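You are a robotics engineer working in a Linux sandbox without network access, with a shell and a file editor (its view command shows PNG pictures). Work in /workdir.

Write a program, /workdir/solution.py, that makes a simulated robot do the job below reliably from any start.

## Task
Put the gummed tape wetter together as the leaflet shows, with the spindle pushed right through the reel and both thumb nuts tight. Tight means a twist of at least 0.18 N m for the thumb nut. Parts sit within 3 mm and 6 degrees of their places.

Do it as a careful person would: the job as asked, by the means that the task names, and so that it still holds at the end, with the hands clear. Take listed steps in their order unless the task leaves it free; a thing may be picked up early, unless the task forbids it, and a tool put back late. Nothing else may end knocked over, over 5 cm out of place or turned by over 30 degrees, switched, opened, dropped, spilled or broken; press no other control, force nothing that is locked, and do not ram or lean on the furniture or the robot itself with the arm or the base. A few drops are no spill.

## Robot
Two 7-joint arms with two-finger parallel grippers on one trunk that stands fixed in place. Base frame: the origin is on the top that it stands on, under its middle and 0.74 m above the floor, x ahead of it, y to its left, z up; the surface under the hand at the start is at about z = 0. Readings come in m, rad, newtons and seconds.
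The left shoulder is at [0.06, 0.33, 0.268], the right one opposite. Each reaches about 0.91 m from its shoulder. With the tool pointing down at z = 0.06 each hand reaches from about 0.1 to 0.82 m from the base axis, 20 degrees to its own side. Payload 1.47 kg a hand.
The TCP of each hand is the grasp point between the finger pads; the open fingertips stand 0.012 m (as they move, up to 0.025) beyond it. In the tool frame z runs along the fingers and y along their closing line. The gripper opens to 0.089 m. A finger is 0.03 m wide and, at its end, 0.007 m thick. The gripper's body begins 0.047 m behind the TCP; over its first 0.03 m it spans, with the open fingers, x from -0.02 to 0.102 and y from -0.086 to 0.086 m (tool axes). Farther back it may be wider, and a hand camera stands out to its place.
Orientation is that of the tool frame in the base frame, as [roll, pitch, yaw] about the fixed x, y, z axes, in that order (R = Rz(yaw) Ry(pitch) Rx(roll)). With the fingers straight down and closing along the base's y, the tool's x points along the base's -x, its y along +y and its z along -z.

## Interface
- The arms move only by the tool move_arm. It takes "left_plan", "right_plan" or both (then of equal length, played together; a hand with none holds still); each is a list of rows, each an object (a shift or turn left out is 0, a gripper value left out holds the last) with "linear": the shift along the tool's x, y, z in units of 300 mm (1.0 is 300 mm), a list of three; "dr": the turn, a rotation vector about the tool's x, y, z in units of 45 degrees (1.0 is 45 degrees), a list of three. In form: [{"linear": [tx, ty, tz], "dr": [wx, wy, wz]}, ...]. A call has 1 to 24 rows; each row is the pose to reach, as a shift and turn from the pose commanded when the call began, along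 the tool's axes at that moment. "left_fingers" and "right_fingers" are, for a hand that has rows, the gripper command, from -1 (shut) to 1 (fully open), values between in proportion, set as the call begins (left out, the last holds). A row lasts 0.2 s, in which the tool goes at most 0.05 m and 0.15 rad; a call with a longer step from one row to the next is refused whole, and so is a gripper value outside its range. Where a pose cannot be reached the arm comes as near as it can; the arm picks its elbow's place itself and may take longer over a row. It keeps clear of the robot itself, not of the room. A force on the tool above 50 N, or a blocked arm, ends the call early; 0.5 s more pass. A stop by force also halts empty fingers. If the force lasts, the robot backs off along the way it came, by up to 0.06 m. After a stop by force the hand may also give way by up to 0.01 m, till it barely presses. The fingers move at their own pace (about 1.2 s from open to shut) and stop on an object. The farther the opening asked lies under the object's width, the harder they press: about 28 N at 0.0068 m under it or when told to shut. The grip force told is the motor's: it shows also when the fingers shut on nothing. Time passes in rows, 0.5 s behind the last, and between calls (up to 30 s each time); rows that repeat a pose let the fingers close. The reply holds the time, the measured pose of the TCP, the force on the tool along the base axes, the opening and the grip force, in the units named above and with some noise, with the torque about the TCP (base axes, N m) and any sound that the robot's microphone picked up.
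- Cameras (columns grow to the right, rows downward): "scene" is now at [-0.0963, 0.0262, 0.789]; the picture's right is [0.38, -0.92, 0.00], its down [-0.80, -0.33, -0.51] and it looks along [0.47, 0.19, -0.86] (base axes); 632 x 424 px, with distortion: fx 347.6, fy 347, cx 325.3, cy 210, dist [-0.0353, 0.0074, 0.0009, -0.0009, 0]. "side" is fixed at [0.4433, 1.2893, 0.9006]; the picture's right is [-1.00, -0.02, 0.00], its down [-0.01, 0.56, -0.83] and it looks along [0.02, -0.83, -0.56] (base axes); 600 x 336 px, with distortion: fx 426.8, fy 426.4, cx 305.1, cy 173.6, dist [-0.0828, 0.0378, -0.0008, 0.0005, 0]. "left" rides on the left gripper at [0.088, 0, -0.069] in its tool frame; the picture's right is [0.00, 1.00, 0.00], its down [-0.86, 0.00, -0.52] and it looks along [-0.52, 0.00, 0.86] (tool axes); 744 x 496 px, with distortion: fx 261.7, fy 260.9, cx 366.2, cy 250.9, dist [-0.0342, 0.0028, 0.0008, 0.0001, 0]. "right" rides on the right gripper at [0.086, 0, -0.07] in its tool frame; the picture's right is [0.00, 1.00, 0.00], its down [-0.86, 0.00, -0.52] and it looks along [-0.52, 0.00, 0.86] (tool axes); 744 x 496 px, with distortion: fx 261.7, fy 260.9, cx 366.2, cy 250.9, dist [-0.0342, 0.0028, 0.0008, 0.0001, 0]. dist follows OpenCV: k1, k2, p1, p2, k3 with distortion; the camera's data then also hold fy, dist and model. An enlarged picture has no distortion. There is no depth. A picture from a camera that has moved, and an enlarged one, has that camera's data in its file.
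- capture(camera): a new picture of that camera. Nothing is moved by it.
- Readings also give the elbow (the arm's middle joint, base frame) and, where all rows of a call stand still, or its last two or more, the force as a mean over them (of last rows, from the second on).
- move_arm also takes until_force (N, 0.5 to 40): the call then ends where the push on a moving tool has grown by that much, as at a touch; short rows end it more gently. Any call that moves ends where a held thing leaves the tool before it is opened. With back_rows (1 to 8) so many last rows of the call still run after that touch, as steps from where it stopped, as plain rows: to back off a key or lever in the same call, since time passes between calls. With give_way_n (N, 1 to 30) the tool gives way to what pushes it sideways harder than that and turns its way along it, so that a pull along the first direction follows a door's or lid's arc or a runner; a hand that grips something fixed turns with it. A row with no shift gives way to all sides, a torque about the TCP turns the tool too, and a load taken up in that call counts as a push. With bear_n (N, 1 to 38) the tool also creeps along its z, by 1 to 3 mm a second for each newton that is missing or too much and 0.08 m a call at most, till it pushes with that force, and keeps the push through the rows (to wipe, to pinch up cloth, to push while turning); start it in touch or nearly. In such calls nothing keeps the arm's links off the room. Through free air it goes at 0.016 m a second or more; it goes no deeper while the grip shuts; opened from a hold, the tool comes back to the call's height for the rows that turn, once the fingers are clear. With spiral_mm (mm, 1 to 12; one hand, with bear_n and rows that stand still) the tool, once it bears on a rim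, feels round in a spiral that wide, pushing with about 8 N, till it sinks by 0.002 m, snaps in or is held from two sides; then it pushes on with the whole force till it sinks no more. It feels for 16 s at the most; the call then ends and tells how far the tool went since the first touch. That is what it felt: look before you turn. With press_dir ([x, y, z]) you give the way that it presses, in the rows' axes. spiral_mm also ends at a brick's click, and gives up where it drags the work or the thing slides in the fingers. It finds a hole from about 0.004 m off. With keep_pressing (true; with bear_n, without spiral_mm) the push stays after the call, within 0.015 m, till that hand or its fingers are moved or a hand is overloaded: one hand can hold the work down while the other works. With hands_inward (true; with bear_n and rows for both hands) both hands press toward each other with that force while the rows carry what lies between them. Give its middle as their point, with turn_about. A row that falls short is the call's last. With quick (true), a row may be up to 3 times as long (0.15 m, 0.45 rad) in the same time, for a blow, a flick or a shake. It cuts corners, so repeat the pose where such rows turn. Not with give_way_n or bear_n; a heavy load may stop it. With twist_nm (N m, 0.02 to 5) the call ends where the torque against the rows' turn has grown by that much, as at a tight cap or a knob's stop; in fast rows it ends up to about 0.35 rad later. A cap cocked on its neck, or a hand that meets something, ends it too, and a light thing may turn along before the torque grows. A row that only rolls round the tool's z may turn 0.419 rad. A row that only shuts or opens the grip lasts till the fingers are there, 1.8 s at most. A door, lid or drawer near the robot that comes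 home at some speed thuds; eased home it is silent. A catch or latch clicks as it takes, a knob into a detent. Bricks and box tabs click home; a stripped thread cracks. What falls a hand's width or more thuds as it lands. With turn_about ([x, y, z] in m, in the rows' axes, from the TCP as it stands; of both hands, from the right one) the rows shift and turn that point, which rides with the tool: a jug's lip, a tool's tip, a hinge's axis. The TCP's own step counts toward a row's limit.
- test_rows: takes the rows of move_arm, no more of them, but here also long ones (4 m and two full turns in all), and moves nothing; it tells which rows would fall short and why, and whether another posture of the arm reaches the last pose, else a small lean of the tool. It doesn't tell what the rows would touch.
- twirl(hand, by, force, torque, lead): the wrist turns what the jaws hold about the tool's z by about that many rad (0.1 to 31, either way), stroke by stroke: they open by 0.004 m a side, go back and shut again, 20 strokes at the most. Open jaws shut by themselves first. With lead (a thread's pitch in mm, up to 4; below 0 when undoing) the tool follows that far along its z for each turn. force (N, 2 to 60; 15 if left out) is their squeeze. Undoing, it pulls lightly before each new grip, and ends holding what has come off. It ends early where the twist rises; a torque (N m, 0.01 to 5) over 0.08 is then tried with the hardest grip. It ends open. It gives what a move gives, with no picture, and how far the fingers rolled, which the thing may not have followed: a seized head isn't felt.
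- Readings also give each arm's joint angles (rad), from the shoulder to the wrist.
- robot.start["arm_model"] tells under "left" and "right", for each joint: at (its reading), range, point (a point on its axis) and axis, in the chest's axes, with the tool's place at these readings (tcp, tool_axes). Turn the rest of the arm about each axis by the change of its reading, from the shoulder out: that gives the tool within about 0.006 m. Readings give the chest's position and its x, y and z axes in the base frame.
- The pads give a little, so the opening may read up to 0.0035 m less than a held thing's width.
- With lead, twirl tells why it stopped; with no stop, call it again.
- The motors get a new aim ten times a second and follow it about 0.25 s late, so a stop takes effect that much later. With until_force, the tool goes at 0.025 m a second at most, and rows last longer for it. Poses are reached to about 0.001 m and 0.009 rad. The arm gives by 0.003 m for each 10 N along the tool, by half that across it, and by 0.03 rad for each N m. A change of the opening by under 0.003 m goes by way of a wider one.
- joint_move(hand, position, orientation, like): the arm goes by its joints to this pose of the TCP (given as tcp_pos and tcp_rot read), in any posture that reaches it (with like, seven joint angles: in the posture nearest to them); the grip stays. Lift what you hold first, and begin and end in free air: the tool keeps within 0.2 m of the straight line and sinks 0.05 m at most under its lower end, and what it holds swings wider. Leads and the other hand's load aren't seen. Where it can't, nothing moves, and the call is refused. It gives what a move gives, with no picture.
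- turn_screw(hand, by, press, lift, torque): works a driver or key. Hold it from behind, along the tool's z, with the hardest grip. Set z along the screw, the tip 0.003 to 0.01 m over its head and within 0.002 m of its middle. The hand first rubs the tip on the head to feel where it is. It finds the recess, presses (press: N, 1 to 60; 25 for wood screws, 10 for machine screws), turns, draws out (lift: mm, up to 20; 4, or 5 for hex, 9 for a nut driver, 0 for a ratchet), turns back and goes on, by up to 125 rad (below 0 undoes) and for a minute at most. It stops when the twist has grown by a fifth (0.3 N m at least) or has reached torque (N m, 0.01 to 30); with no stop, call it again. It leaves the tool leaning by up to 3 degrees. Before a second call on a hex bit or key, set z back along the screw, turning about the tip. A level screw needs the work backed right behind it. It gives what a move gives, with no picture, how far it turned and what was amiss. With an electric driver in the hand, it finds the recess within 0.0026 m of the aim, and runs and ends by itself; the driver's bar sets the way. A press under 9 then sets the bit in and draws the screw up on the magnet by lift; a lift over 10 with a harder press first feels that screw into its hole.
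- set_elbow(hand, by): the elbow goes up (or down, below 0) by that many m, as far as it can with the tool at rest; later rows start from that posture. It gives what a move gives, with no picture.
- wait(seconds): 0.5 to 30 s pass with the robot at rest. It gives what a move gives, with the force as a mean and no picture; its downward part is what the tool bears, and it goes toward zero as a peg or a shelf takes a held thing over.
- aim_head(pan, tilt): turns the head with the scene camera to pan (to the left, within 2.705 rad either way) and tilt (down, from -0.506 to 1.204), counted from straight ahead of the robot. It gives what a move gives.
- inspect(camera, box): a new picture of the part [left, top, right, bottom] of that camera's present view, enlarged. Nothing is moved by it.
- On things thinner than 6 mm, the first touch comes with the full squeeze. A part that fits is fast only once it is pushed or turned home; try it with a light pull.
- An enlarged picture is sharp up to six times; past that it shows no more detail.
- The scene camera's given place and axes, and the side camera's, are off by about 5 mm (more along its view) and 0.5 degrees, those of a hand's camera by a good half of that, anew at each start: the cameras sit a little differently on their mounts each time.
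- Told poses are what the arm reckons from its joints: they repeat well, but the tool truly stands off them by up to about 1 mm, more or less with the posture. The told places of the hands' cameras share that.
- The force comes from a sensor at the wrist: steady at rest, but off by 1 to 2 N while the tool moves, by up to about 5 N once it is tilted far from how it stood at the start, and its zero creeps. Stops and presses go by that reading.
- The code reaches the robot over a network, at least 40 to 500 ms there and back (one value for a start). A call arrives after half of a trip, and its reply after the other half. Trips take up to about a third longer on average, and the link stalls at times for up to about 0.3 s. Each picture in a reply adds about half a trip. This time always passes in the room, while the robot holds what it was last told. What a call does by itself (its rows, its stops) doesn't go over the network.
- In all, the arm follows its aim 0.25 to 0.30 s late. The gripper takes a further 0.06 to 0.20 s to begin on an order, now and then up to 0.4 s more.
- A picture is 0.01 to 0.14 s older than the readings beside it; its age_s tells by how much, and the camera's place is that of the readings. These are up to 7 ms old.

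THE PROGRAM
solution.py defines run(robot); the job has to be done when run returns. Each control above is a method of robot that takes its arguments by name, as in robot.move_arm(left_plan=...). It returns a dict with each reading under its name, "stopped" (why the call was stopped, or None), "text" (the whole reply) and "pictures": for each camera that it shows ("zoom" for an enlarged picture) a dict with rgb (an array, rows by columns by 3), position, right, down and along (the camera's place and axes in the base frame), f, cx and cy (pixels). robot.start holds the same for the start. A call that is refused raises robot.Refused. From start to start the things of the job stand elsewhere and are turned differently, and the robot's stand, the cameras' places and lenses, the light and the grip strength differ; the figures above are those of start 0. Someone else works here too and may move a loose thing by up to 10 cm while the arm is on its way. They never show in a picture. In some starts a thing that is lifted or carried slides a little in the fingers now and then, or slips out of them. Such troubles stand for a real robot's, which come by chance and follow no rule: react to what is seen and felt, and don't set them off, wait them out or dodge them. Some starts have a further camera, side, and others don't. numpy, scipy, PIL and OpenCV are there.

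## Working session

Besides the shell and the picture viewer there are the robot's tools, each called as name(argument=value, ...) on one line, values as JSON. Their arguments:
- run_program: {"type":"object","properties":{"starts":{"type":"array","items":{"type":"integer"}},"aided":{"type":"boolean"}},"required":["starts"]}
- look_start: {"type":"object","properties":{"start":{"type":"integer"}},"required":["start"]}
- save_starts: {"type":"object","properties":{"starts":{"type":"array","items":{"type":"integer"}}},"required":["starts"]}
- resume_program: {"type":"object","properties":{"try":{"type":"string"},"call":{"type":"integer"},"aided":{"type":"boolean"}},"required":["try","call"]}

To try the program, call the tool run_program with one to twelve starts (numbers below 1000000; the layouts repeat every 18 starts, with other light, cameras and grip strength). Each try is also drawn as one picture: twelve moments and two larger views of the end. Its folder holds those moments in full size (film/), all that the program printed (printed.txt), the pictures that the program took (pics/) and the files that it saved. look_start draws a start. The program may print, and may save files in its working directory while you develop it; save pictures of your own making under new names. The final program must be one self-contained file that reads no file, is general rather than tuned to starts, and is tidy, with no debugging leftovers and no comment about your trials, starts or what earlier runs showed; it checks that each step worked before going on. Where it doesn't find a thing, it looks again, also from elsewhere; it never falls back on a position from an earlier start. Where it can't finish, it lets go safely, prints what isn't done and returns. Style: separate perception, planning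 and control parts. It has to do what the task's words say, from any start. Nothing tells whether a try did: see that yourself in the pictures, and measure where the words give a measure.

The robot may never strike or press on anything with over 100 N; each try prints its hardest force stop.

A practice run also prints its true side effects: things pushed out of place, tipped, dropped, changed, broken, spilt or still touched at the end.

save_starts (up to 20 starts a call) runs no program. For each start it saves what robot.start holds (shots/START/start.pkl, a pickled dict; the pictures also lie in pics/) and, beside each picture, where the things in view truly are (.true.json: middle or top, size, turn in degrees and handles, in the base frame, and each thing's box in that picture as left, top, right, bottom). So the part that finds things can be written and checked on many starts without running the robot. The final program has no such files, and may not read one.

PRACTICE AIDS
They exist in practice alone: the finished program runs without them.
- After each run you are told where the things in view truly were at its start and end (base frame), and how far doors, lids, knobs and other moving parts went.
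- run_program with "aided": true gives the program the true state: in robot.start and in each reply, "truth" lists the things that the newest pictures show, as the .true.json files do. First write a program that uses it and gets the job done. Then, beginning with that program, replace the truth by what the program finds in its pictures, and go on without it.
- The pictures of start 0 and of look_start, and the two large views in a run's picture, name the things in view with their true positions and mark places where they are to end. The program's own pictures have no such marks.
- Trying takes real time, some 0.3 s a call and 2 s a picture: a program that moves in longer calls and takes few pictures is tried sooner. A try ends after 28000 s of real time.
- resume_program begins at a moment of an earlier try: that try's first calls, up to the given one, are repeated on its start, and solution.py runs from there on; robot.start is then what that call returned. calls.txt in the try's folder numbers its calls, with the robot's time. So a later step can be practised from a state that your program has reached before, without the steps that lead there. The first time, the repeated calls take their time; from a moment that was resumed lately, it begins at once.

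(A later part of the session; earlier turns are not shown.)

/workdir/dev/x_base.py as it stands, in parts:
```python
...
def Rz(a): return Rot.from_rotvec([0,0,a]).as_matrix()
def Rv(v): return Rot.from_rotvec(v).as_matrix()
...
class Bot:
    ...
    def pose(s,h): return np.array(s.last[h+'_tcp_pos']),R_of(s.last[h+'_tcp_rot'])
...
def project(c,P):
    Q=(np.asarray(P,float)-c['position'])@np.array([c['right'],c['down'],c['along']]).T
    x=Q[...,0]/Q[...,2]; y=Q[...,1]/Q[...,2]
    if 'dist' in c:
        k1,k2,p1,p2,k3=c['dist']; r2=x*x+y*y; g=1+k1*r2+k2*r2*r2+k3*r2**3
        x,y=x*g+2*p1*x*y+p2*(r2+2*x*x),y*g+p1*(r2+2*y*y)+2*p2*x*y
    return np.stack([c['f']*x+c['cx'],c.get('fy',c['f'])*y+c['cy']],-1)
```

View /workdir/tmp/a.png

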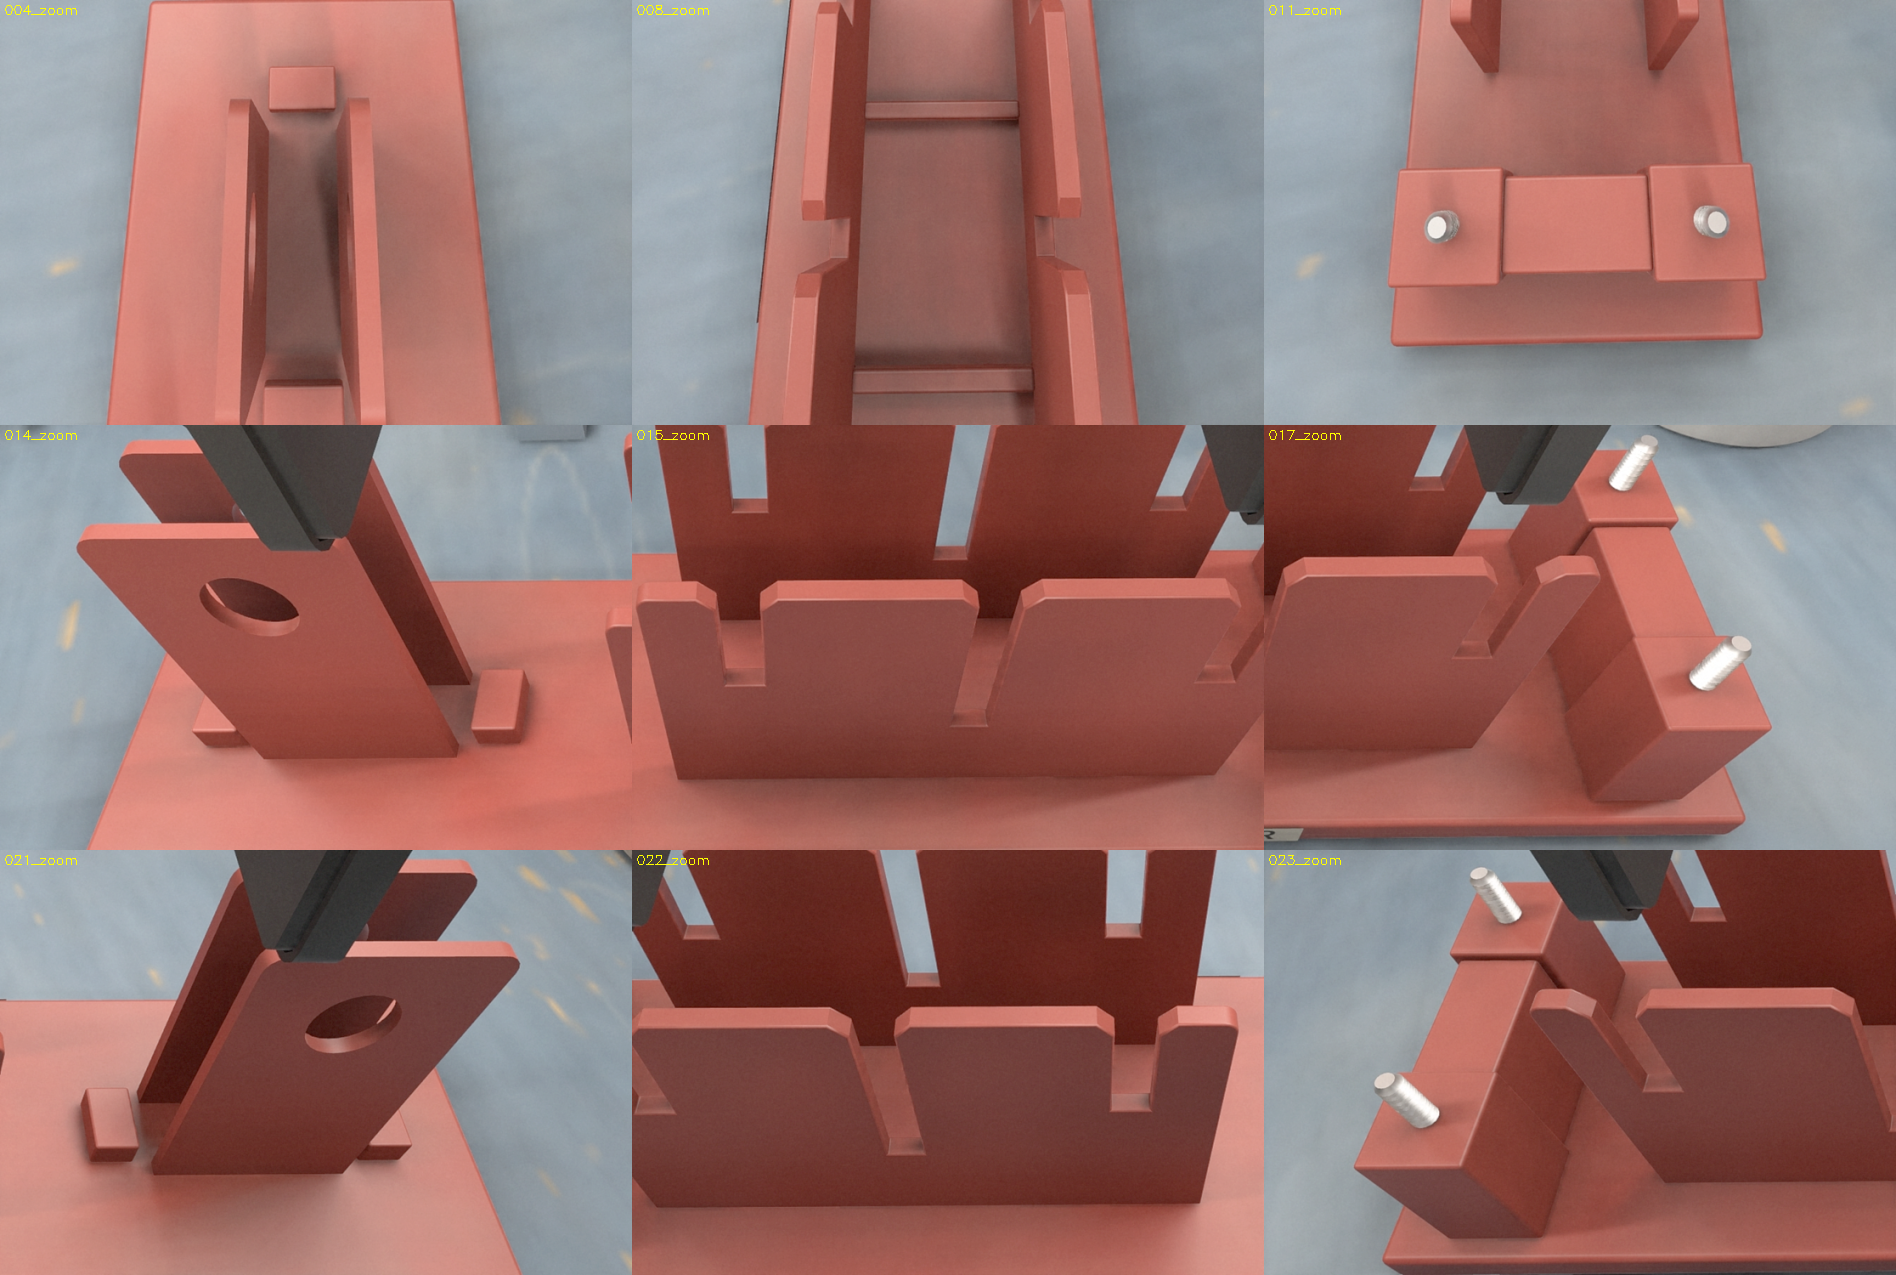

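View /workdir/tmp/b.png

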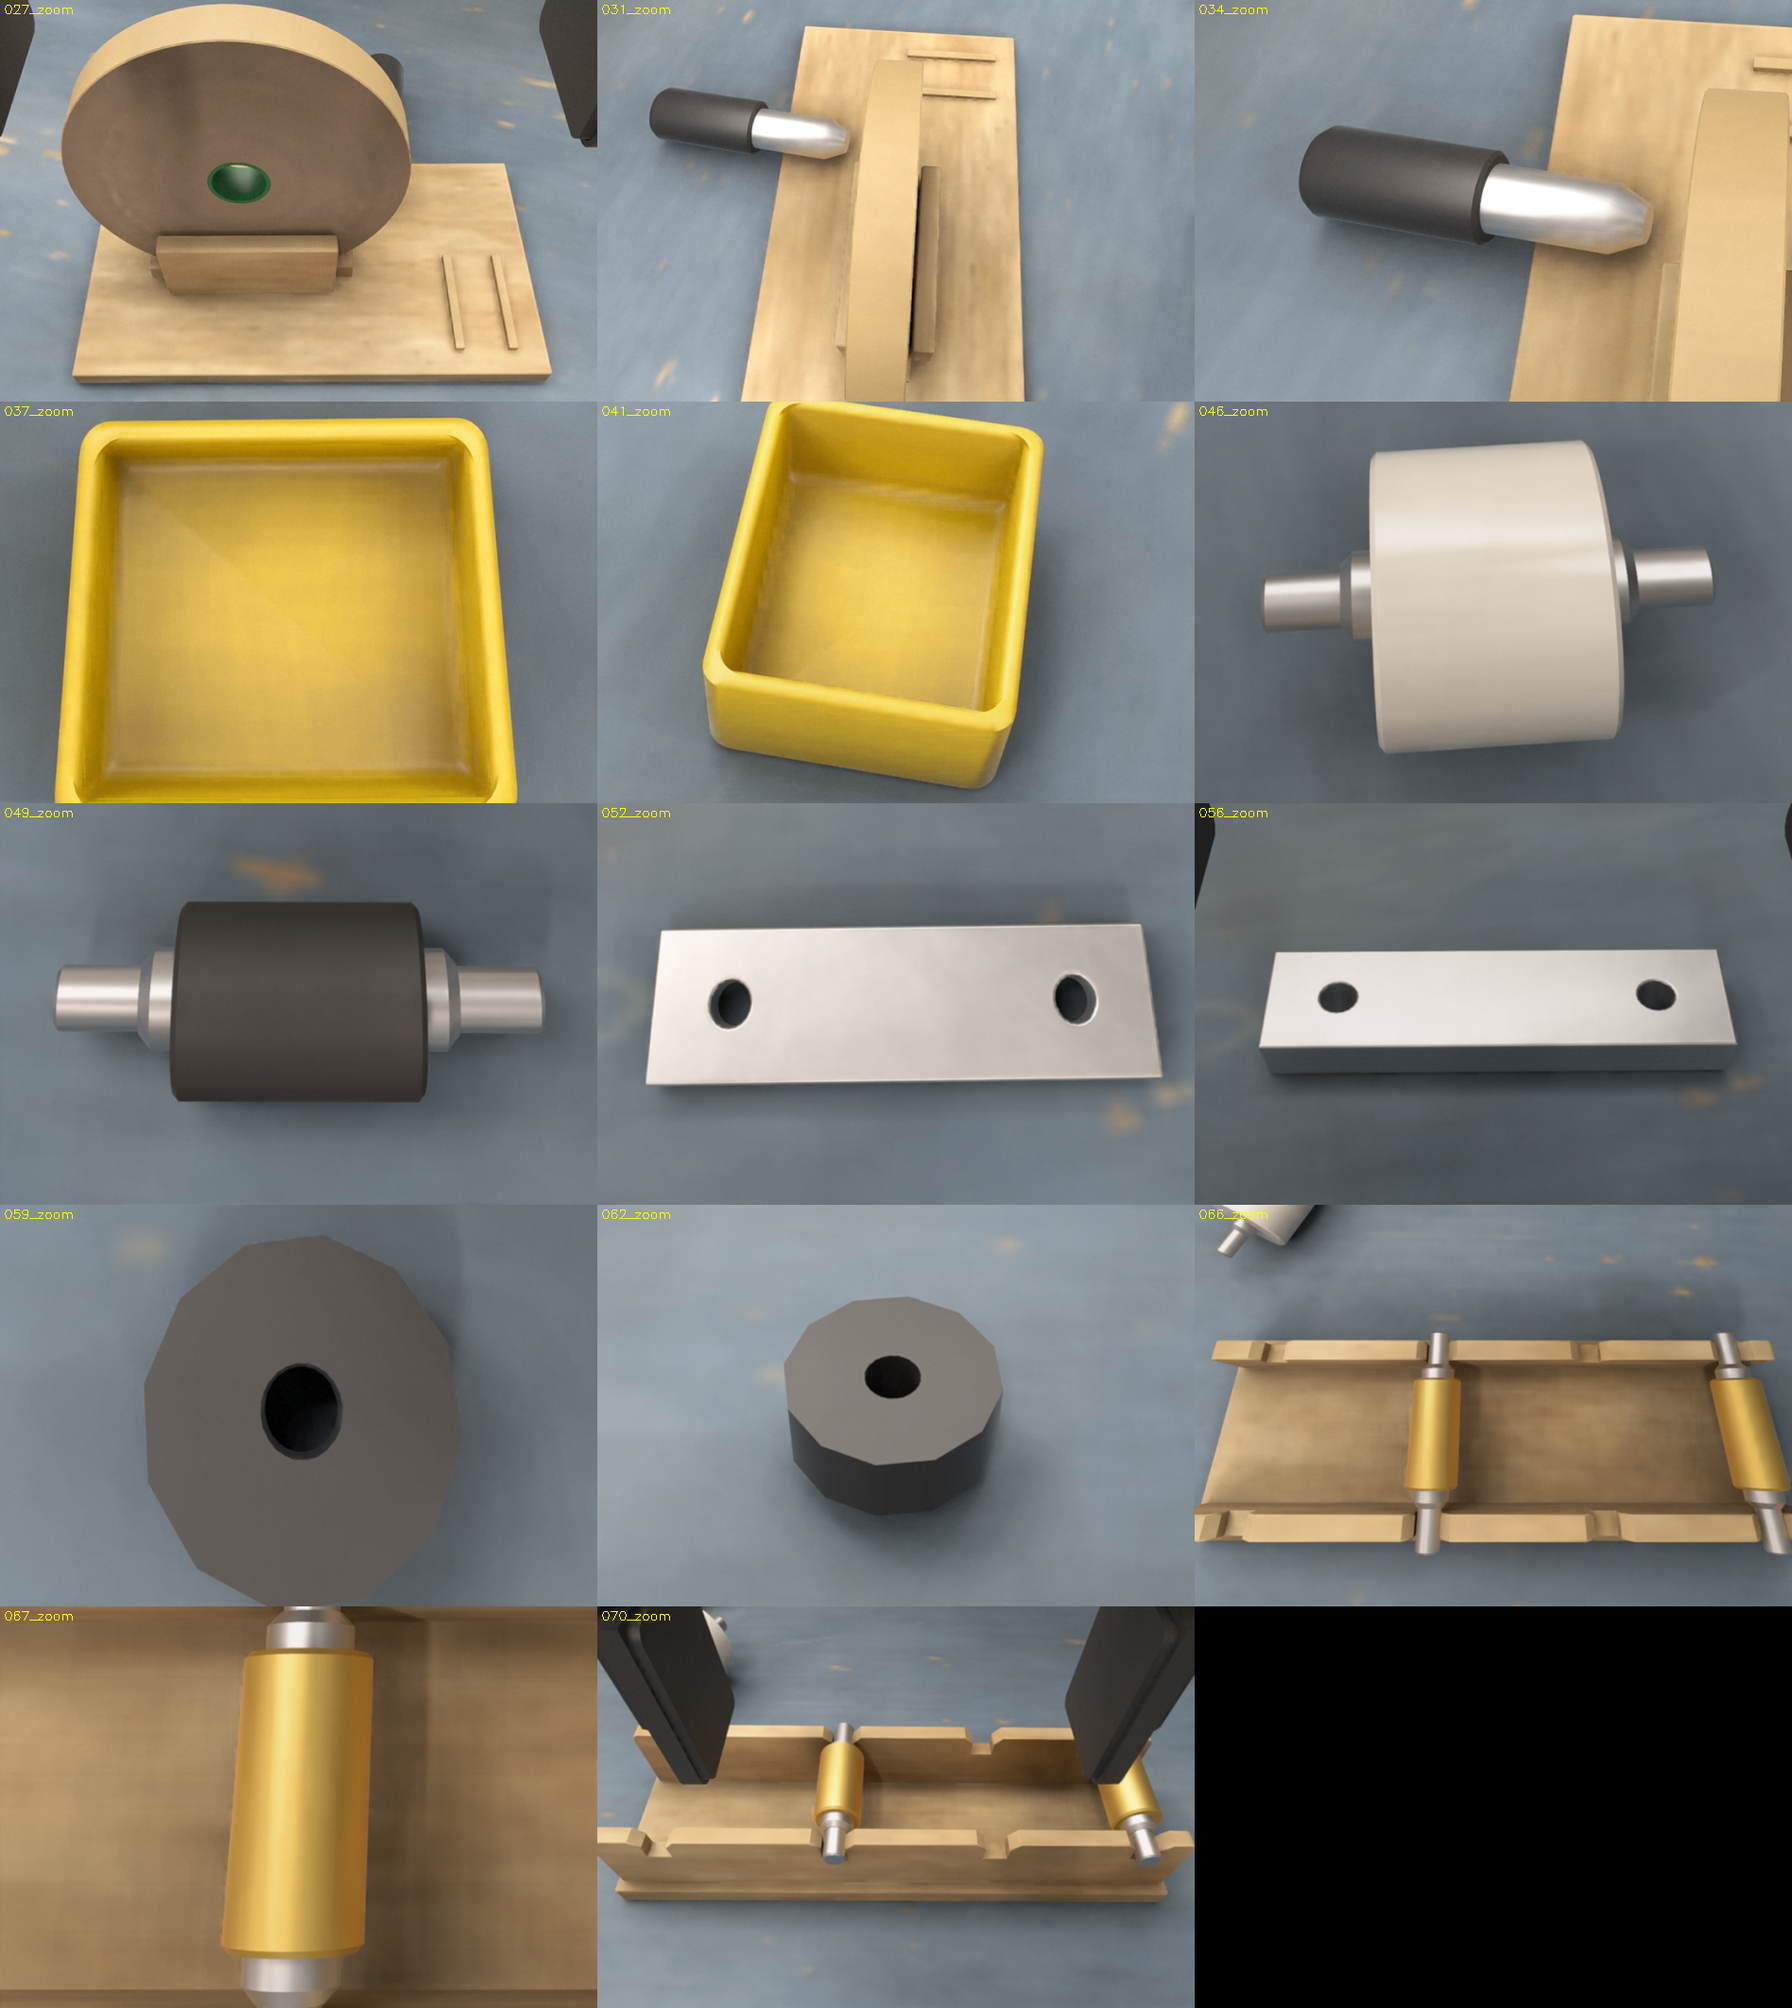

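```bash
cd /workdir; cat > dev/util.py <<'EOF'
import json,cv2,numpy as np
from x_base import *
def load(path):
    path=path[:-4] if path.endswith('.png') else path
    c=json.load(open(path+'.json'))
    for k in ('position','right','down','along','dist'):
        if k in c: c[k]=np.array(c[k],float)
    c['rgb']=cv2.imread(path+'.png')[:,:,::-1].copy()
    return c
EOF
cat > dev/meas1.py <<'EOF'
from util import *
from scipy.optimize import least_squares
names=['004','008','011','014','015','017','021','022','023']
pics=[load(f'../runs/004_start17/pics/{n}_zoom') for n in names]
print([(p['rgb'].shape,p['f']) for p in pics])
P0=dict(zb=.008,xr=-.115,wc=.028,yi=.0105,yo=.0145,zh=.07,rh=.01,ck0=.03,ck1=.042,cky=.009,ckz=.014,xw0=-.03,xw1=.11,wi=.0235,wo=.0275,wz=.075,
 s0=-.015,s1=.038,s2=.09,sw=.0045,z0=.055,z1=.035,ch=.003,bx=.152,bw=.013,by0=.02,by1=.046,bz=.04,sy=.032,sz=.06,r0=.03,r1=.034,rz=.012)
# montage clicks
obs=[
(152,1,'-.175,-.05,zb'),(452,1,'-.175,.05,zb'),(270,67,'xr-ck1,-cky,ckz'),(335,67,'xr-ck1,cky,ckz'),(335,107,'xr-ck0,cky,ckz'),(270,109,'xr-ck0,-cky,ckz'),
(269,132,'xr-wc,-yi,zb'),(336,130,'xr-wc,yi,zb'),(230,112,'xr-wc+.005,-yo,.096'),(370,111,'xr-wc+.005,yo,.096'),(250,112,'xr-wc+.005,-yi,.096'),(350,111,'xr-wc+.005,yi,.096'),
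(866,102,'s1-r1,-wi,rz'),(1018,100,'s1-r1,wi,rz'),(866,117,'s1-r0,-wi,rz'),(853,371,'s1+r0,-wi,rz'),(853,393,'s1+r1,-wi,rz'),(1033,391,'s1+r1,wi,rz'),
(803,201,'s1-sw-ch,-wo,wz'),(825,201,'s1-sw-ch,-wi,wz'),(1058,198,'s1-sw-ch,wi,wz'),(1080,198,'s1-sw-ch,wo,wz'),(796,297,'s1+sw+ch,-wo,wz'),(1089,294,'s1+sw+ch,wo,wz'),
(1400,170,'bx-bw,-by1,bz'),(1751,165,'bx-bw,by1,bz'),(1389,287,'bx+bw,-by1,bz'),(1766,279,'bx+bw,by1,bz'),(1501,285,'bx+bw,-by0,bz'),(1654,281,'bx+bw,by0,bz'),(1391,344,'.175,-.05,zb'),(1763,337,'.175,.05,zb'),(1437,228,'bx,-sy,sz'),(1717,222,'bx,sy,sz'),(1498,72,'xw1,-wi,zb'),(1649,70,'xw1,wi,zb'),
(264,758,'xr-wc,-yo,zb'),(456,757,'xr+wc,-yo,zb'),(249,607,'xr,-yo,zh'),(199,598,'xr-rh*.98,-yo,zh+rh*.2'),(474,729,'xr+ck0,-cky,ckz'),(523,729,'xr+ck1,-cky,ckz'),(528,670,'xr+ck1,cky,ckz'),(470,684,'xr+wc,yi,zb'),
(678,778,'xw0,-wo,zb'),(1215,773,'xw1,-wo,zb'),(726,685,'s0-sw,-wo,z0'),(765,685,'s0+sw,-wo,z0'),(952,725,'s1-sw,-wo,z1'),(987,725,'s1+sw,-wo,z1'),(1196,682,'s2-sw,-wo,z0'),(1234,681,'s2+sw,-wo,z0'),(733,513,'s0-sw,wi,z0'),(768,513,'s0+sw,wi,z0'),(934,559,'s1-sw,wi,z1'),(967,559,'s1+sw,wi,z1'),(776,599,'s0+sw+ch,-wo,wz'),(966,598,'s1-sw-ch,-wo,wz'),(1036,597,'s1+sw+ch,-wo,wz'),(1229,596,'s2-sw-ch,-wo,wz'),
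(1472,747,'xw1,-wo,zb'),(1668,730,'bx-bw,-by1,bz'),(1771,728,'bx+bw,-by1,bz'),(1595,801,'bx-bw,-by1,zb'),(1682,799,'bx+bw,-by1,zb'),(1745,818,'.175,-.05,zb'),(1741,645,'bx,-sy,sz'),(1649,441,'bx,sy,sz'),(1704,681,'bx,-sy,bz'),
(155,1173,'xr+wc,yo,zb'),(343,1173,'xr-wc,yo,zb'),(353,1024,'xr,yo,zh'),(88,1148,'xr+ck1,cky,ckz'),(137,1148,'xr+ck0,cky,ckz'),
(657,1206,'xw1,wo,zb'),(1200,1203,'xw0,wo,zb'),(889,1155,'s1+sw,wo,z1'),(925,1155,'s1-sw,wo,z1'),(1111,1110,'s0+sw,wo,z0'),(1151,1110,'s0-sw,wo,z0'),(906,986,'s1+sw,-wi,z1'),(1106,937,'s0+sw,-wi,z0'),(835,1027,'s1+sw+ch,wo,wz'),(1102,1025,'s0+sw+ch,wo,wz'),
(1355,1167,'bx+bw,by1,bz'),(1463,1166,'bx-bw,by1,bz'),(1450,1239,'bx+bw,by1,zb'),(1384,1258,'.175,.05,zb'),(1384,1082,'bx,sy,sz'),(1479,875,'bx,-sy,sz'),(1666,1182,'xw1,wo,zb'),
]
keys=list(P0)
def res(v):
    d=dict(zip(keys,v[9:])); out=[]
    Rf=Rz(np.radians(167)+v[2]); F=np.array([.265+v[0],.09+v[1],0])
    for X,Y,e in obs:
        i=int(Y//425)*3+int(X//632); p=pics[i]; H,W=p['rgb'].shape[:2]
        u=W-1-((X%632+.5)*W/632-.5); w=H-1-((Y%425+.5)*H/425-.5)
        R=np.array([p['right'],p['down'],p['along']]).T
        c=dict(p); c['position']=p['position']+R@v[3:6]; R=R@Rv(v[6:9]); c['right'],c['down'],c['along']=R.T
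        out+=list(project(c,F+Rf@np.array(eval(e,{},d)))-[u,w])
    return np.r_[out,v[:2]/.001,v[2]/.01,v[3:6]/.003,v[6:9]/.005]
s=least_squares(res,np.r_[np.zeros(9),list(P0.values())],loss='soft_l1',x_scale=0.001)
print(np.round(s.x[:9]*1000,2)); print({k:round(float(x)*1000,2) for k,x in zip(keys,s.x[9:])})
r=s.fun[:2*len(obs)].reshape(-1,2); print(np.median(abs(r)))
for o,e in zip(obs,r):
    if np.hypot(*e)>3: print(o,e.round(1))
EOF
cd dev; python3 meas1.py
```

```text
[((500, 744, 3), 847.6), ((500, 744, 3), 842.7), ((500, 744, 3), 841.7), ((500, 744, 3), 1110.4), ((500, 744, 3), 1135.3), ((500, 744, 3), 1106.5), ((500, 744, 3), 1110.9), ((500, 744, 3), 1136.0), ((500, 744, 3), 1106.5)]
[ 1.04  0.05  7.94 -0.66 -6.3  12.9  -3.88 -4.33  2.48]
{'zb': 4.62, 'xr': -109.68, 'wc': 26.37, 'yi': 9.58, 'yo': 13.61, 'zh': 67.82, 'rh': 10.59, 'ck0': 31.41, 'ck1': 43.75, 'cky': 9.62, 'ckz': 11.38, 'xw0': -31.26, 'xw1': 108.82, 'wi': 23.61, 'wo': 27.91, 'wz': 78.08, 's0': -11.4, 's1': 40.93, 's2': 93.01, 'sw': 4.33, 'z0': 48.21, 'z1': 30.26, 'ch': 3.34, 'bx': 148.15, 'bw': 11.68, 'by0': 17.75, 'by1': 43.75, 'bz': 41.75, 'sy': 31.15, 'sz': 57.25, 'r0': 30.33, 'r1': 34.74, 'rz': 2.08}
0.6958649064891347
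(152, 1, '-.175,-.05,zb') [2.6 5.2]
(452, 1, '-.175,.05,zb') [-3.1  8.5]
(270, 67, 'xr-ck1,-cky,ckz') [-1.1  5.6]
(335, 67, 'xr-ck1,cky,ckz') [1.  6.3]
(269, 132, 'xr-wc,-yi,zb') [-2.4  4.5]
(336, 130, 'xr-wc,yi,zb') [1.3 2.9]
(370, 111, 'xr-wc+.005,yo,.096') [-3.1 -0.7]
(1391, 344, '.175,-.05,zb') [3.1 0.1]
(456, 757, 'xr+wc,-yo,zb') [-3.5  1.9]
(249, 607, 'xr,-yo,zh') [-4.2  1.8]
(523, 729, 'xr+ck1,-cky,ckz') [ 4.6 -0.2]
(470, 684, 'xr+wc,yi,zb') [-2.6 -1.9]
(1036, 597, 's1+sw+ch,-wo,wz') [-9.2 -0.8]
(1595, 801, 'bx-bw,-by1,zb') [4.4 2. ]
(1745, 818, '.175,-.05,zb') [-3.2 -2.4]
(1704, 681, 'bx,-sy,bz') [ 4.5 -0.4]
(88, 1148, 'xr+ck1,cky,ckz') [-5.6 -0.6]
(835, 1027, 's1+sw+ch,wo,wz') [6.4 1. ]
(1384, 1258, '.175,.05,zb') [ 4.4 -4.7]
```

```bash
cd /workdir; cat > dev/meas2.py <<'EOF'
"""dev only: fit a parametric wire model to pictures"""
from util import *
from scipy.optimize import least_squares
def box_planes(lo,hi): return (np.vstack([np.eye(3),-np.eye(3)]),np.r_[hi,-np.array(lo)])
def loop(pts,closed=True):
    p=np.array(pts,float); q=np.roll(p,-1,0)
    s=np.stack([p,q],1); return s if closed else s[:-1]
def box_edges(lo,hi,bottom=True):
    (x0,y0,z0),(x1,y1,z1)=lo,hi
    c=[(x0,y0),(x1,y0),(x1,y1),(x0,y1)]
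    e=[loop([(x,y,z1) for x,y in c]),np.array([[(x,y,z0),(x,y,z1)] for x,y in c])]
    if bottom: e.append(loop([(x,y,z0) for x,y in c]))
    return np.vstack(e)
def hidden(P,eye,solids,eps=3e-4):
    D=eye-P; out=np.zeros(len(P),bool)
    for N,d in solids:
        a=D@N.T; b=(d-eps)-P@N.T
        with np.errstate(divide='ignore',invalid='ignore'):
            t=b/a
        lo=np.where(a<0,t,0).max(1); hi=np.where(a>0,t,1).min(1)
        out|=(np.maximum(lo,0)<np.minimum(hi,1))&~((a==0)&(b<0)).any(1)
    return out
def corrected(p,v):
    R=np.array([p['right'],p['down'],p['along']]).T
    c=dict(p); c['position']=p['position']+R@v[:3]; R=R@Rv(v[3:6]); c['right'],c['down'],c['along']=R.T
    return c
def search(c,uv,n,L):
    if 'img' not in c: c['img']=cv2.GaussianBlur(np.sqrt(c['rgb'].astype(np.float32)/255),(0,0),0.8)
    s=np.arange(-L-1,L+2,1.0); t=np.c_[-n[:,1],n[:,0]]
    acc=0
    for k in (-3,-1,1,3):
        q=(uv+k*t)[:,None]+s[None,:,None]*n[:,None]
        acc=acc+cv2.remap(c['img'],q[...,0].astype(np.float32),q[...,1].astype(np.float32),cv2.INTER_LINEAR,borderMode=cv2.BORDER_REPLICATE)
    g=np.linalg.norm(acc[:,2:]-acc[:,:-2],axis=2)/8; s=s[1:-1]
    pk=(g[:,1:-1]>=g[:,2:])&(g[:,1:-1]>g[:,:-2])
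    sc=pk*np.sqrt(g[:,1:-1])*np.exp(-0.5*(s[1:-1]/(L*0.6))**2)
    j=sc.argmax(1)+1; i=np.arange(len(g))
    a,b,cc=g[i,j-1],g[i,j],g[i,j+1]
    off=s[j]+np.clip(0.5*(a-cc)/(a-2*b+cc-1e-9),-.5,.5)
    return off,np.where(sc.max(1)>0,b,0)
def dark(c,uv):
    m=c['rgb'].max(2)<getattr(dark,'thr',0)
    m=cv2.dilate(m.astype(np.uint8),np.ones((15,15)))
    return m[uv[:,1].astype(int),uv[:,0].astype(int)]>0
def fit(model,P0,pics,pose,pose_sig,cam0=np.zeros(6),cam_sig=(.004,.004,.008,.005,.005,.005),Ls=(14,9,6,4,3,3),view_sig=0.0003,psig=0.003,draw=None,step=0.002):
    keys=list(P0); nv=len(pics)
    groups=[0]*nv
    for i in range(1,nv): groups[i]=groups[i-1]+(np.linalg.norm(pics[i]['position']-pics[i-1]['position'])>0.003)
    ng=groups[-1]+1
    x0=np.r_[np.zeros(6),cam0,list(P0.values()),np.zeros(3*ng)]
    sig=np.r_[pose_sig,cam_sig,[psig]*len(keys),[view_sig]*3*ng]; z=np.zeros(len(x0))
    def state(z):
        x=x0+z*sig
        d=dict(zip(keys,x[12:12+len(keys)])); R=Rv(x[3:6])@pose[1]; t=pose[0]+x[:3]
        cams=[corrected(p,x[6:12]) for p in pics]
        for c,g in zip(cams,groups): c['position']=c['position']+x[12+len(keys)+3*g:][:3]
        return d,R,t,cams
    for L in Ls:
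        d,R,t,cams=state(z); data=[]
        for p,c in zip(pics,cams):
            eye=R.T@(c['position']-t); E,S=model(d,eye)
            ln=np.linalg.norm(E[:,1]-E[:,0],axis=1); cnt=np.maximum(1,np.round(ln/step)).astype(int)
            idx=np.repeat(np.arange(len(E)),cnt); fr=np.concatenate([(np.arange(k)+.5)/k for k in cnt])[:,None]
            P=E[idx,0]*(1-fr)+E[idx,1]*fr; T=(E[idx,1]-E[idx,0])/ln[idx,None]
            uv=project(c,P@R.T+t); tv=project(c,(P+1e-4*T)@R.T+t)-uv
            H,W=c['rgb'].shape[:2]
            ok=~hidden(P,eye,S)&(uv>6).all(1)&(uv<[W-7,H-7]).all(1)
            ok[ok]=~dark(c,uv[ok])
            tv=tv[ok]; n=np.c_[tv[:,1],-tv[:,0]]/np.linalg.norm(tv,axis=1)[:,None]
            off,g=search(c,uv[ok],n,L); p['img']=c['img']
            w=np.clip(g/0.012,0,1)*(g>0.003)
            data.append((idx[ok],fr[ok],n,uv[ok]+off[:,None]*n,w,uv[ok]))
        def res(z):
            d,R,t,cams=state(z); out=[]
            for c,(idx,fr,n,q,w,_) in zip(cams,data):
                E,S=model(d,R.T@(c['position']-t)); P=E[idx,0]*(1-fr)+E[idx,1]*fr
                out.append(((project(c,P@R.T+t)-q)*n).sum(1)*w)
            r=np.concatenate(out); s=L/4
            return np.r_[0.5*s*np.sign(r)*np.sqrt(np.log1p((r/s)**2)),z]
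        s=least_squares(res,z,max_nfev=6,diff_step=None); z=s.x
    x=x0+z*sig; d,R,t,cams=state(z)
    print('pose',np.round(x[:6]*1000,2),'cam',np.round(x[6:12]*1000,2),'med',np.median(abs(s.fun))*2)
    print('views',np.round(x[12+len(keys):]*1000,2).reshape(-1,3).tolist())
    print({k:round(float(v)*1000,2) for k,v in d.items()})
    if draw:
        ims=[]
        for c,dt in zip(cams,data):
            im=(255*(c['rgb'][:,:,::-1]/255.)**.7).astype(np.uint8).copy()
            for u in dt[5]: cv2.circle(im,(int(u[0]*16),int(u[1]*16)),20,(0,255,0),-1,cv2.LINE_AA,4)
            ims.append(cv2.resize(im,(620,416),interpolation=cv2.INTER_AREA))
        cols=min(3,len(ims))
        while len(ims)%cols: ims.append(ims[0]*0)
        cv2.imwrite(draw,np.vstack([np.hstack(ims[i:i+cols]) for i in range(0,len(ims),cols)]))
    return d,x[6:12],(t,R)
def frame(d,eye):
    g=type('o',(),d); E=[];S=[]
    def box(lo,hi,bottom=True):
        lo,hi=np.minimum(lo,hi),np.maximum(lo,hi); E.append(box_edges(lo,hi,bottom)); S.append(box_planes(lo,hi))
    box((-g.L,-g.W,0),(g.L,g.W,g.zb),False)
    a=np.linspace(0,2*np.pi,24,endpoint=False)
    for s in (-1,1):
        for y in (g.yi,g.yo):
            E.append(np.array([[(g.xr+k*g.wc,s*y,g.zb),(g.xr+k*g.wc,s*y,g.zt-.006)] for k in (-1,1)]+[[(g.xr-g.wc+.006,s*y,z),(g.xr+g.wc-.006,s*y,z)] for z in (g.zb,g.zt)]))
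            E.append(loop(np.c_[g.xr+g.rh*np.cos(a),a*0+s*y,g.zh+g.rh*np.sin(a)]))
        S.append(box_planes((g.xr-g.wc,min(s*g.yi,s*g.yo),0),(g.xr+g.wc,max(s*g.yi,s*g.yo),g.zt)))
        box((g.xr+s*g.ck0,-g.cky,g.zb),(g.xr+s*g.ck1,g.cky,g.ckz))
        box((g.s1+s*g.r0,-g.wi,g.zb),(g.s1+s*g.r1,g.wi,g.rz))
        pts=[(g.xw0,g.zb),(g.xw0,g.wz-g.ch),(g.xw0+g.ch,g.wz)]
        xs=[g.xw0]
        for x,z in ((g.s0,g.z0),(g.s1,g.z1),(g.s2,g.z0)):
            pts+=[(x-g.sw-g.ch,g.wz),(x-g.sw,g.wz-g.cv),(x-g.sw,z),(x+g.sw,z),(x+g.sw,g.wz-g.cv),(x+g.sw+g.ch,g.wz)]; xs+=[x-g.sw,x+g.sw]
        pts+=[(g.xw1-g.ch,g.wz),(g.xw1,g.wz-g.ch),(g.xw1,g.zb)]; xs.append(g.xw1)
        for y in (g.wi,g.wo): E.append(loop([(x,s*y,z) for x,z in pts]))
        for x0,x1,z in zip(xs,xs[1:],(g.wz,g.z0,g.wz,g.z1,g.wz,g.z0,g.wz)):
            S.append(box_planes((x0-3e-4,min(s*g.wi,s*g.wo),0),(x1+3e-4,max(s*g.wi,s*g.wo),z)))
        box((g.bx-g.bw,s*g.by0,g.zb),(g.bx+g.bw,s*g.by1,g.bz))
        E.append(loop(np.c_[g.bx+g.rt*np.cos(a[::2]),s*g.sy+g.rt*np.sin(a[::2]),a[::2]*0+g.sz]))
        v=eye[:2]-[g.bx,s*g.sy]; v=np.array([-v[1],v[0]])/np.linalg.norm(v)
        E.append(np.array([[(g.bx+k*g.rs*v[0],s*g.sy+k*g.rs*v[1],z) for z in (g.bz,g.sz-.001)] for k in (-1,1)]))
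    box((g.bx-g.mw,-g.by0,g.zb),(g.bx+g.mw,g.by0,g.mz))
    return np.vstack(E),S
if __name__=='__main__':
    names=['004','008','011','014','015','017','021','022','023']
    pics=[load(f'../runs/004_start17/pics/{n}_zoom') for n in names]
    P0={'L':175,'W':50,'zt':96,'zb': 5.6, 'xr': -109.68, 'wc': 26, 'yi': 9.58, 'yo': 13.61, 'zh': 67.82, 'rh': 10.59, 'ck0': 31.41, 'ck1': 43.75, 'cky': 9.62, 'ckz': 11.38, 'xw0': -31.26, 'xw1': 108.82, 'wi': 23.61, 'wo': 27.91, 'wz': 78.08, 's0': -11.4, 's1': 40.93, 's2': 93.01, 'sw': 4.33, 'z0': 48.21, 'z1': 30.26, 'ch': 3,'cv':3, 'bx': 148.15, 'bw': 11.68, 'by0': 17.75, 'by1': 43.75, 'bz': 41.75, 'sy': 31.15, 'sz': 57.25, 'r0': 30.33, 'r1': 34.74, 'rz': 9,'rt':2,'rs':3,'mw':11,'mz':40}
    P0={k:v/1000 for k,v in P0.items()}
    dark.thr=45
    fit(frame,P0,pics,(np.array([.265,.09,0]),Rz(np.radians(167.3))),[.001,.001,1e-5,1e-5,1e-5,.008],cam0=np.array([-0.66,-6.3,12.9,-3.88,-4.33,2.48])/1000,cam_sig=(.01,.01,.02,.01,.01,.01),draw='../tmp/a.png')
EOF
cd dev; time python3 meas2.py
```

```text
pose [ 0.21  0.32 -0.   -0.   -0.    2.52] cam [-0.78 -5.59 13.11 -1.88 -4.5   2.53] med 0.24459215588915217
views [[0.03, -0.08, 0.05], [-0.03, 0.15, 0.06], [-0.13, 0.14, -0.09], [-0.04, -0.18, -0.1], [0.15, -0.05, 0.08]]
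{'L': 174.46, 'W': 49.55, 'zt': 94.79, 'zb': 5.16, 'xr': -110.39, 'wc': 26.01, 'yi': 9.96, 'yo': 14.04, 'zh': 68.09, 'rh': 9.69, 'ck0': 31.23, 'ck1': 42.79, 'cky': 9.71, 'ckz': 12.57, 'xw0': -32.06, 'xw1': 107.59, 'wi': 23.37, 'wo': 28.19, 'wz': 78.79, 's0': -12.15, 's1': 39.79, 's2': 91.79, 'sw': 4.55, 'z0': 48.78, 'z1': 30.85, 'ch': 1.97, 'cv': 4.27, 'bx': 146.81, 'bw': 11.66, 'by0': 18.15, 'by1': 43.77, 'bz': 42.55, 'sy': 31.01, 'sz': 58.02, 'r0': 29.89, 'r1': 34.06, 'rz': 5.25, 'rt': 2.03, 'rs': 2.99, 'mw': 9.77, 'mz': 40.5}
real	0m21.883s
user	0m25.009s
sys	0m0.246s
```

View /workdir/tmp/a.png

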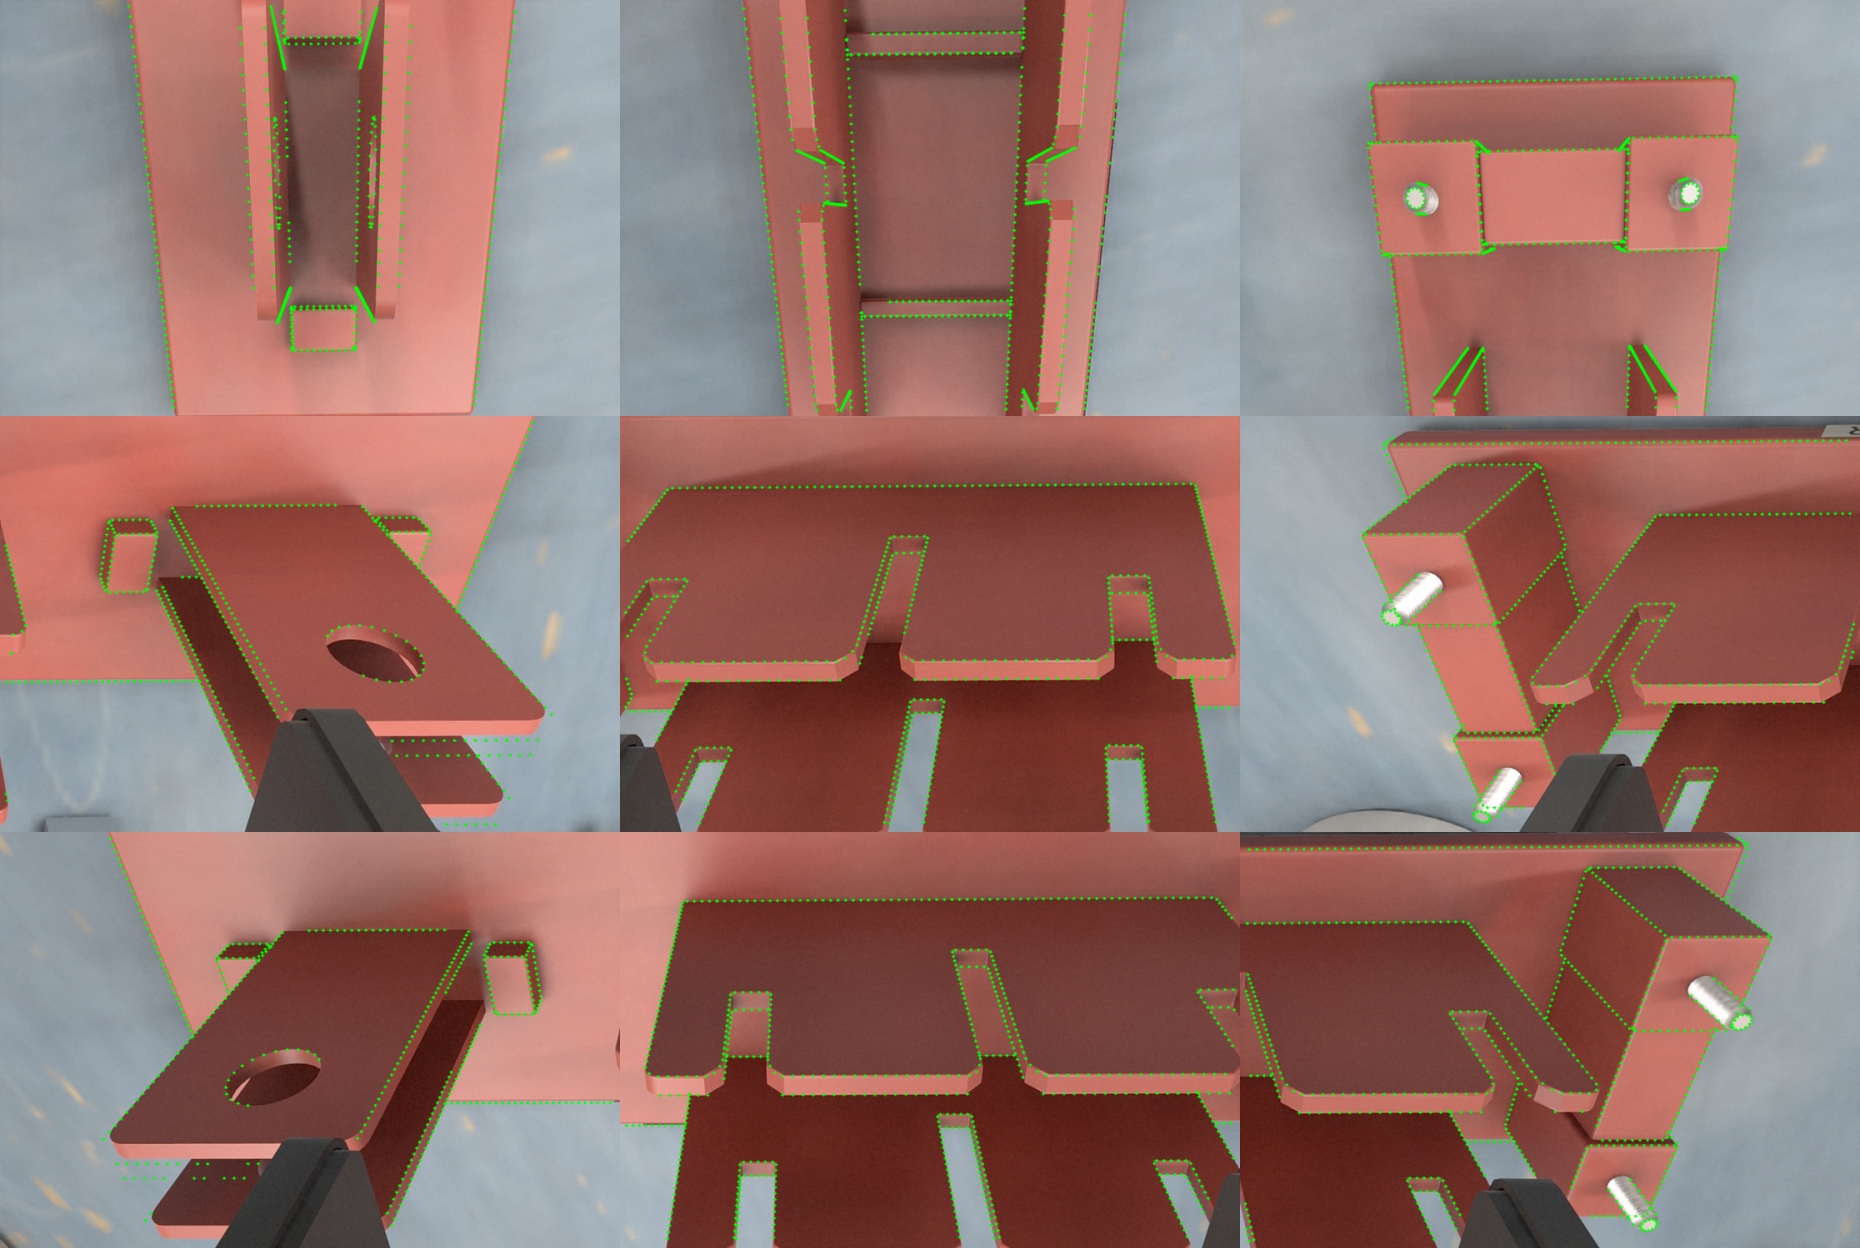

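```bash
cd /workdir/dev; cat > meas3.py <<'EOF'
from meas2 import *
import meas2
names=['004','008','011','014','015','017','021','022','023']
pics=[load(f'../runs/004_start17/pics/{n}_zoom') for n in names]
P0={'L': 174.46, 'W': 49.55, 'zb': 5.16, 'xr': -110.39, 'wc': 26.01, 'yi': 9.96, 'yo': 14.04, 'zh': 67, 'rh': 10.5, 'ck0': 31.23, 'ck1': 42.79, 'cky': 9.71, 'ckz': 12.57, 'xw0': -32.06, 'xw1': 107.59, 'wi': 23.37, 'wo': 28.19, 'wz': 78.79, 's0': -12.15, 's1': 39.79, 's2': 91.79, 'sw': 4.55, 'z0': 48.78, 'z1': 30.85, 'ch': 3, 'cv': 3, 'bx': 146.81, 'bw': 11.66, 'by0': 18.15, 'by1': 43.77, 'bz': 42.55, 'sy': 31.01, 'sz': 58.02, 'r0': 29.89, 'r1': 34.06, 'rz': 7.5, 'rt': 2.03, 'rs': 2.99, 'mw': 9.77, 'mz': 40.5}
for k in 'zb zh ckz wz z0 z1 bz sz rz mz'.split(): P0[k]+=5
P0={k:v/1000 for k,v in P0.items()}
dark.thr=45
fit(lambda d,e: frame(dict(d,zt=.096),e),P0,pics,(np.array([.2652,.0903,0]),Rz(np.radians(167.44))),[.0005,.0005,1e-5,1e-5,1e-5,.008],cam0=np.array([-0.78,-3.0,8.8,-1.88,-4.5,2.53])/1000,cam_sig=(.01,.01,.02,.01,.01,.01),draw='../tmp/a.png',Ls=(12,7,4,3,3))
EOF
python3 meas3.py; cd ..; python3 -c "
import cv2
a=cv2.imread('tmp/a.png'); cv2.imwrite('tmp/a.png',a[416:832])"
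```

```text
pose [-0.01 -0.   -0.   -0.   -0.    0.03] cam [-0.8  -2.19  7.33 -2.22 -4.52  2.49] med 0.24254121822337088
views [[0.07, -0.08, -0.07], [-0.05, 0.16, -0.03], [-0.14, 0.14, -0.17], [-0.05, -0.16, 0.02], [0.16, -0.05, 0.25]]
{'L': 174.4, 'W': 49.43, 'zb': 12.14, 'xr': -110.43, 'wc': 26.01, 'yi': 9.95, 'yo': 14.06, 'zh': 74.93, 'rh': 9.69, 'ck0': 31.21, 'ck1': 42.81, 'cky': 9.71, 'ckz': 19.38, 'xw0': -32.07, 'xw1': 107.58, 'wi': 23.35, 'wo': 28.21, 'wz': 85.64, 's0': -12.17, 's1': 39.8, 's2': 91.82, 'sw': 4.56, 'z0': 55.64, 'z1': 37.7, 'ch': 3.57, 'cv': 3.43, 'bx': 146.82, 'bw': 11.66, 'by0': 18.15, 'by1': 43.79, 'bz': 49.43, 'sy': 31.01, 'sz': 64.88, 'r0': 29.84, 'r1': 34.01, 'rz': 12.14, 'rt': 2.03, 'rs': 2.99, 'mw': 9.78, 'mz': 47.38}
```

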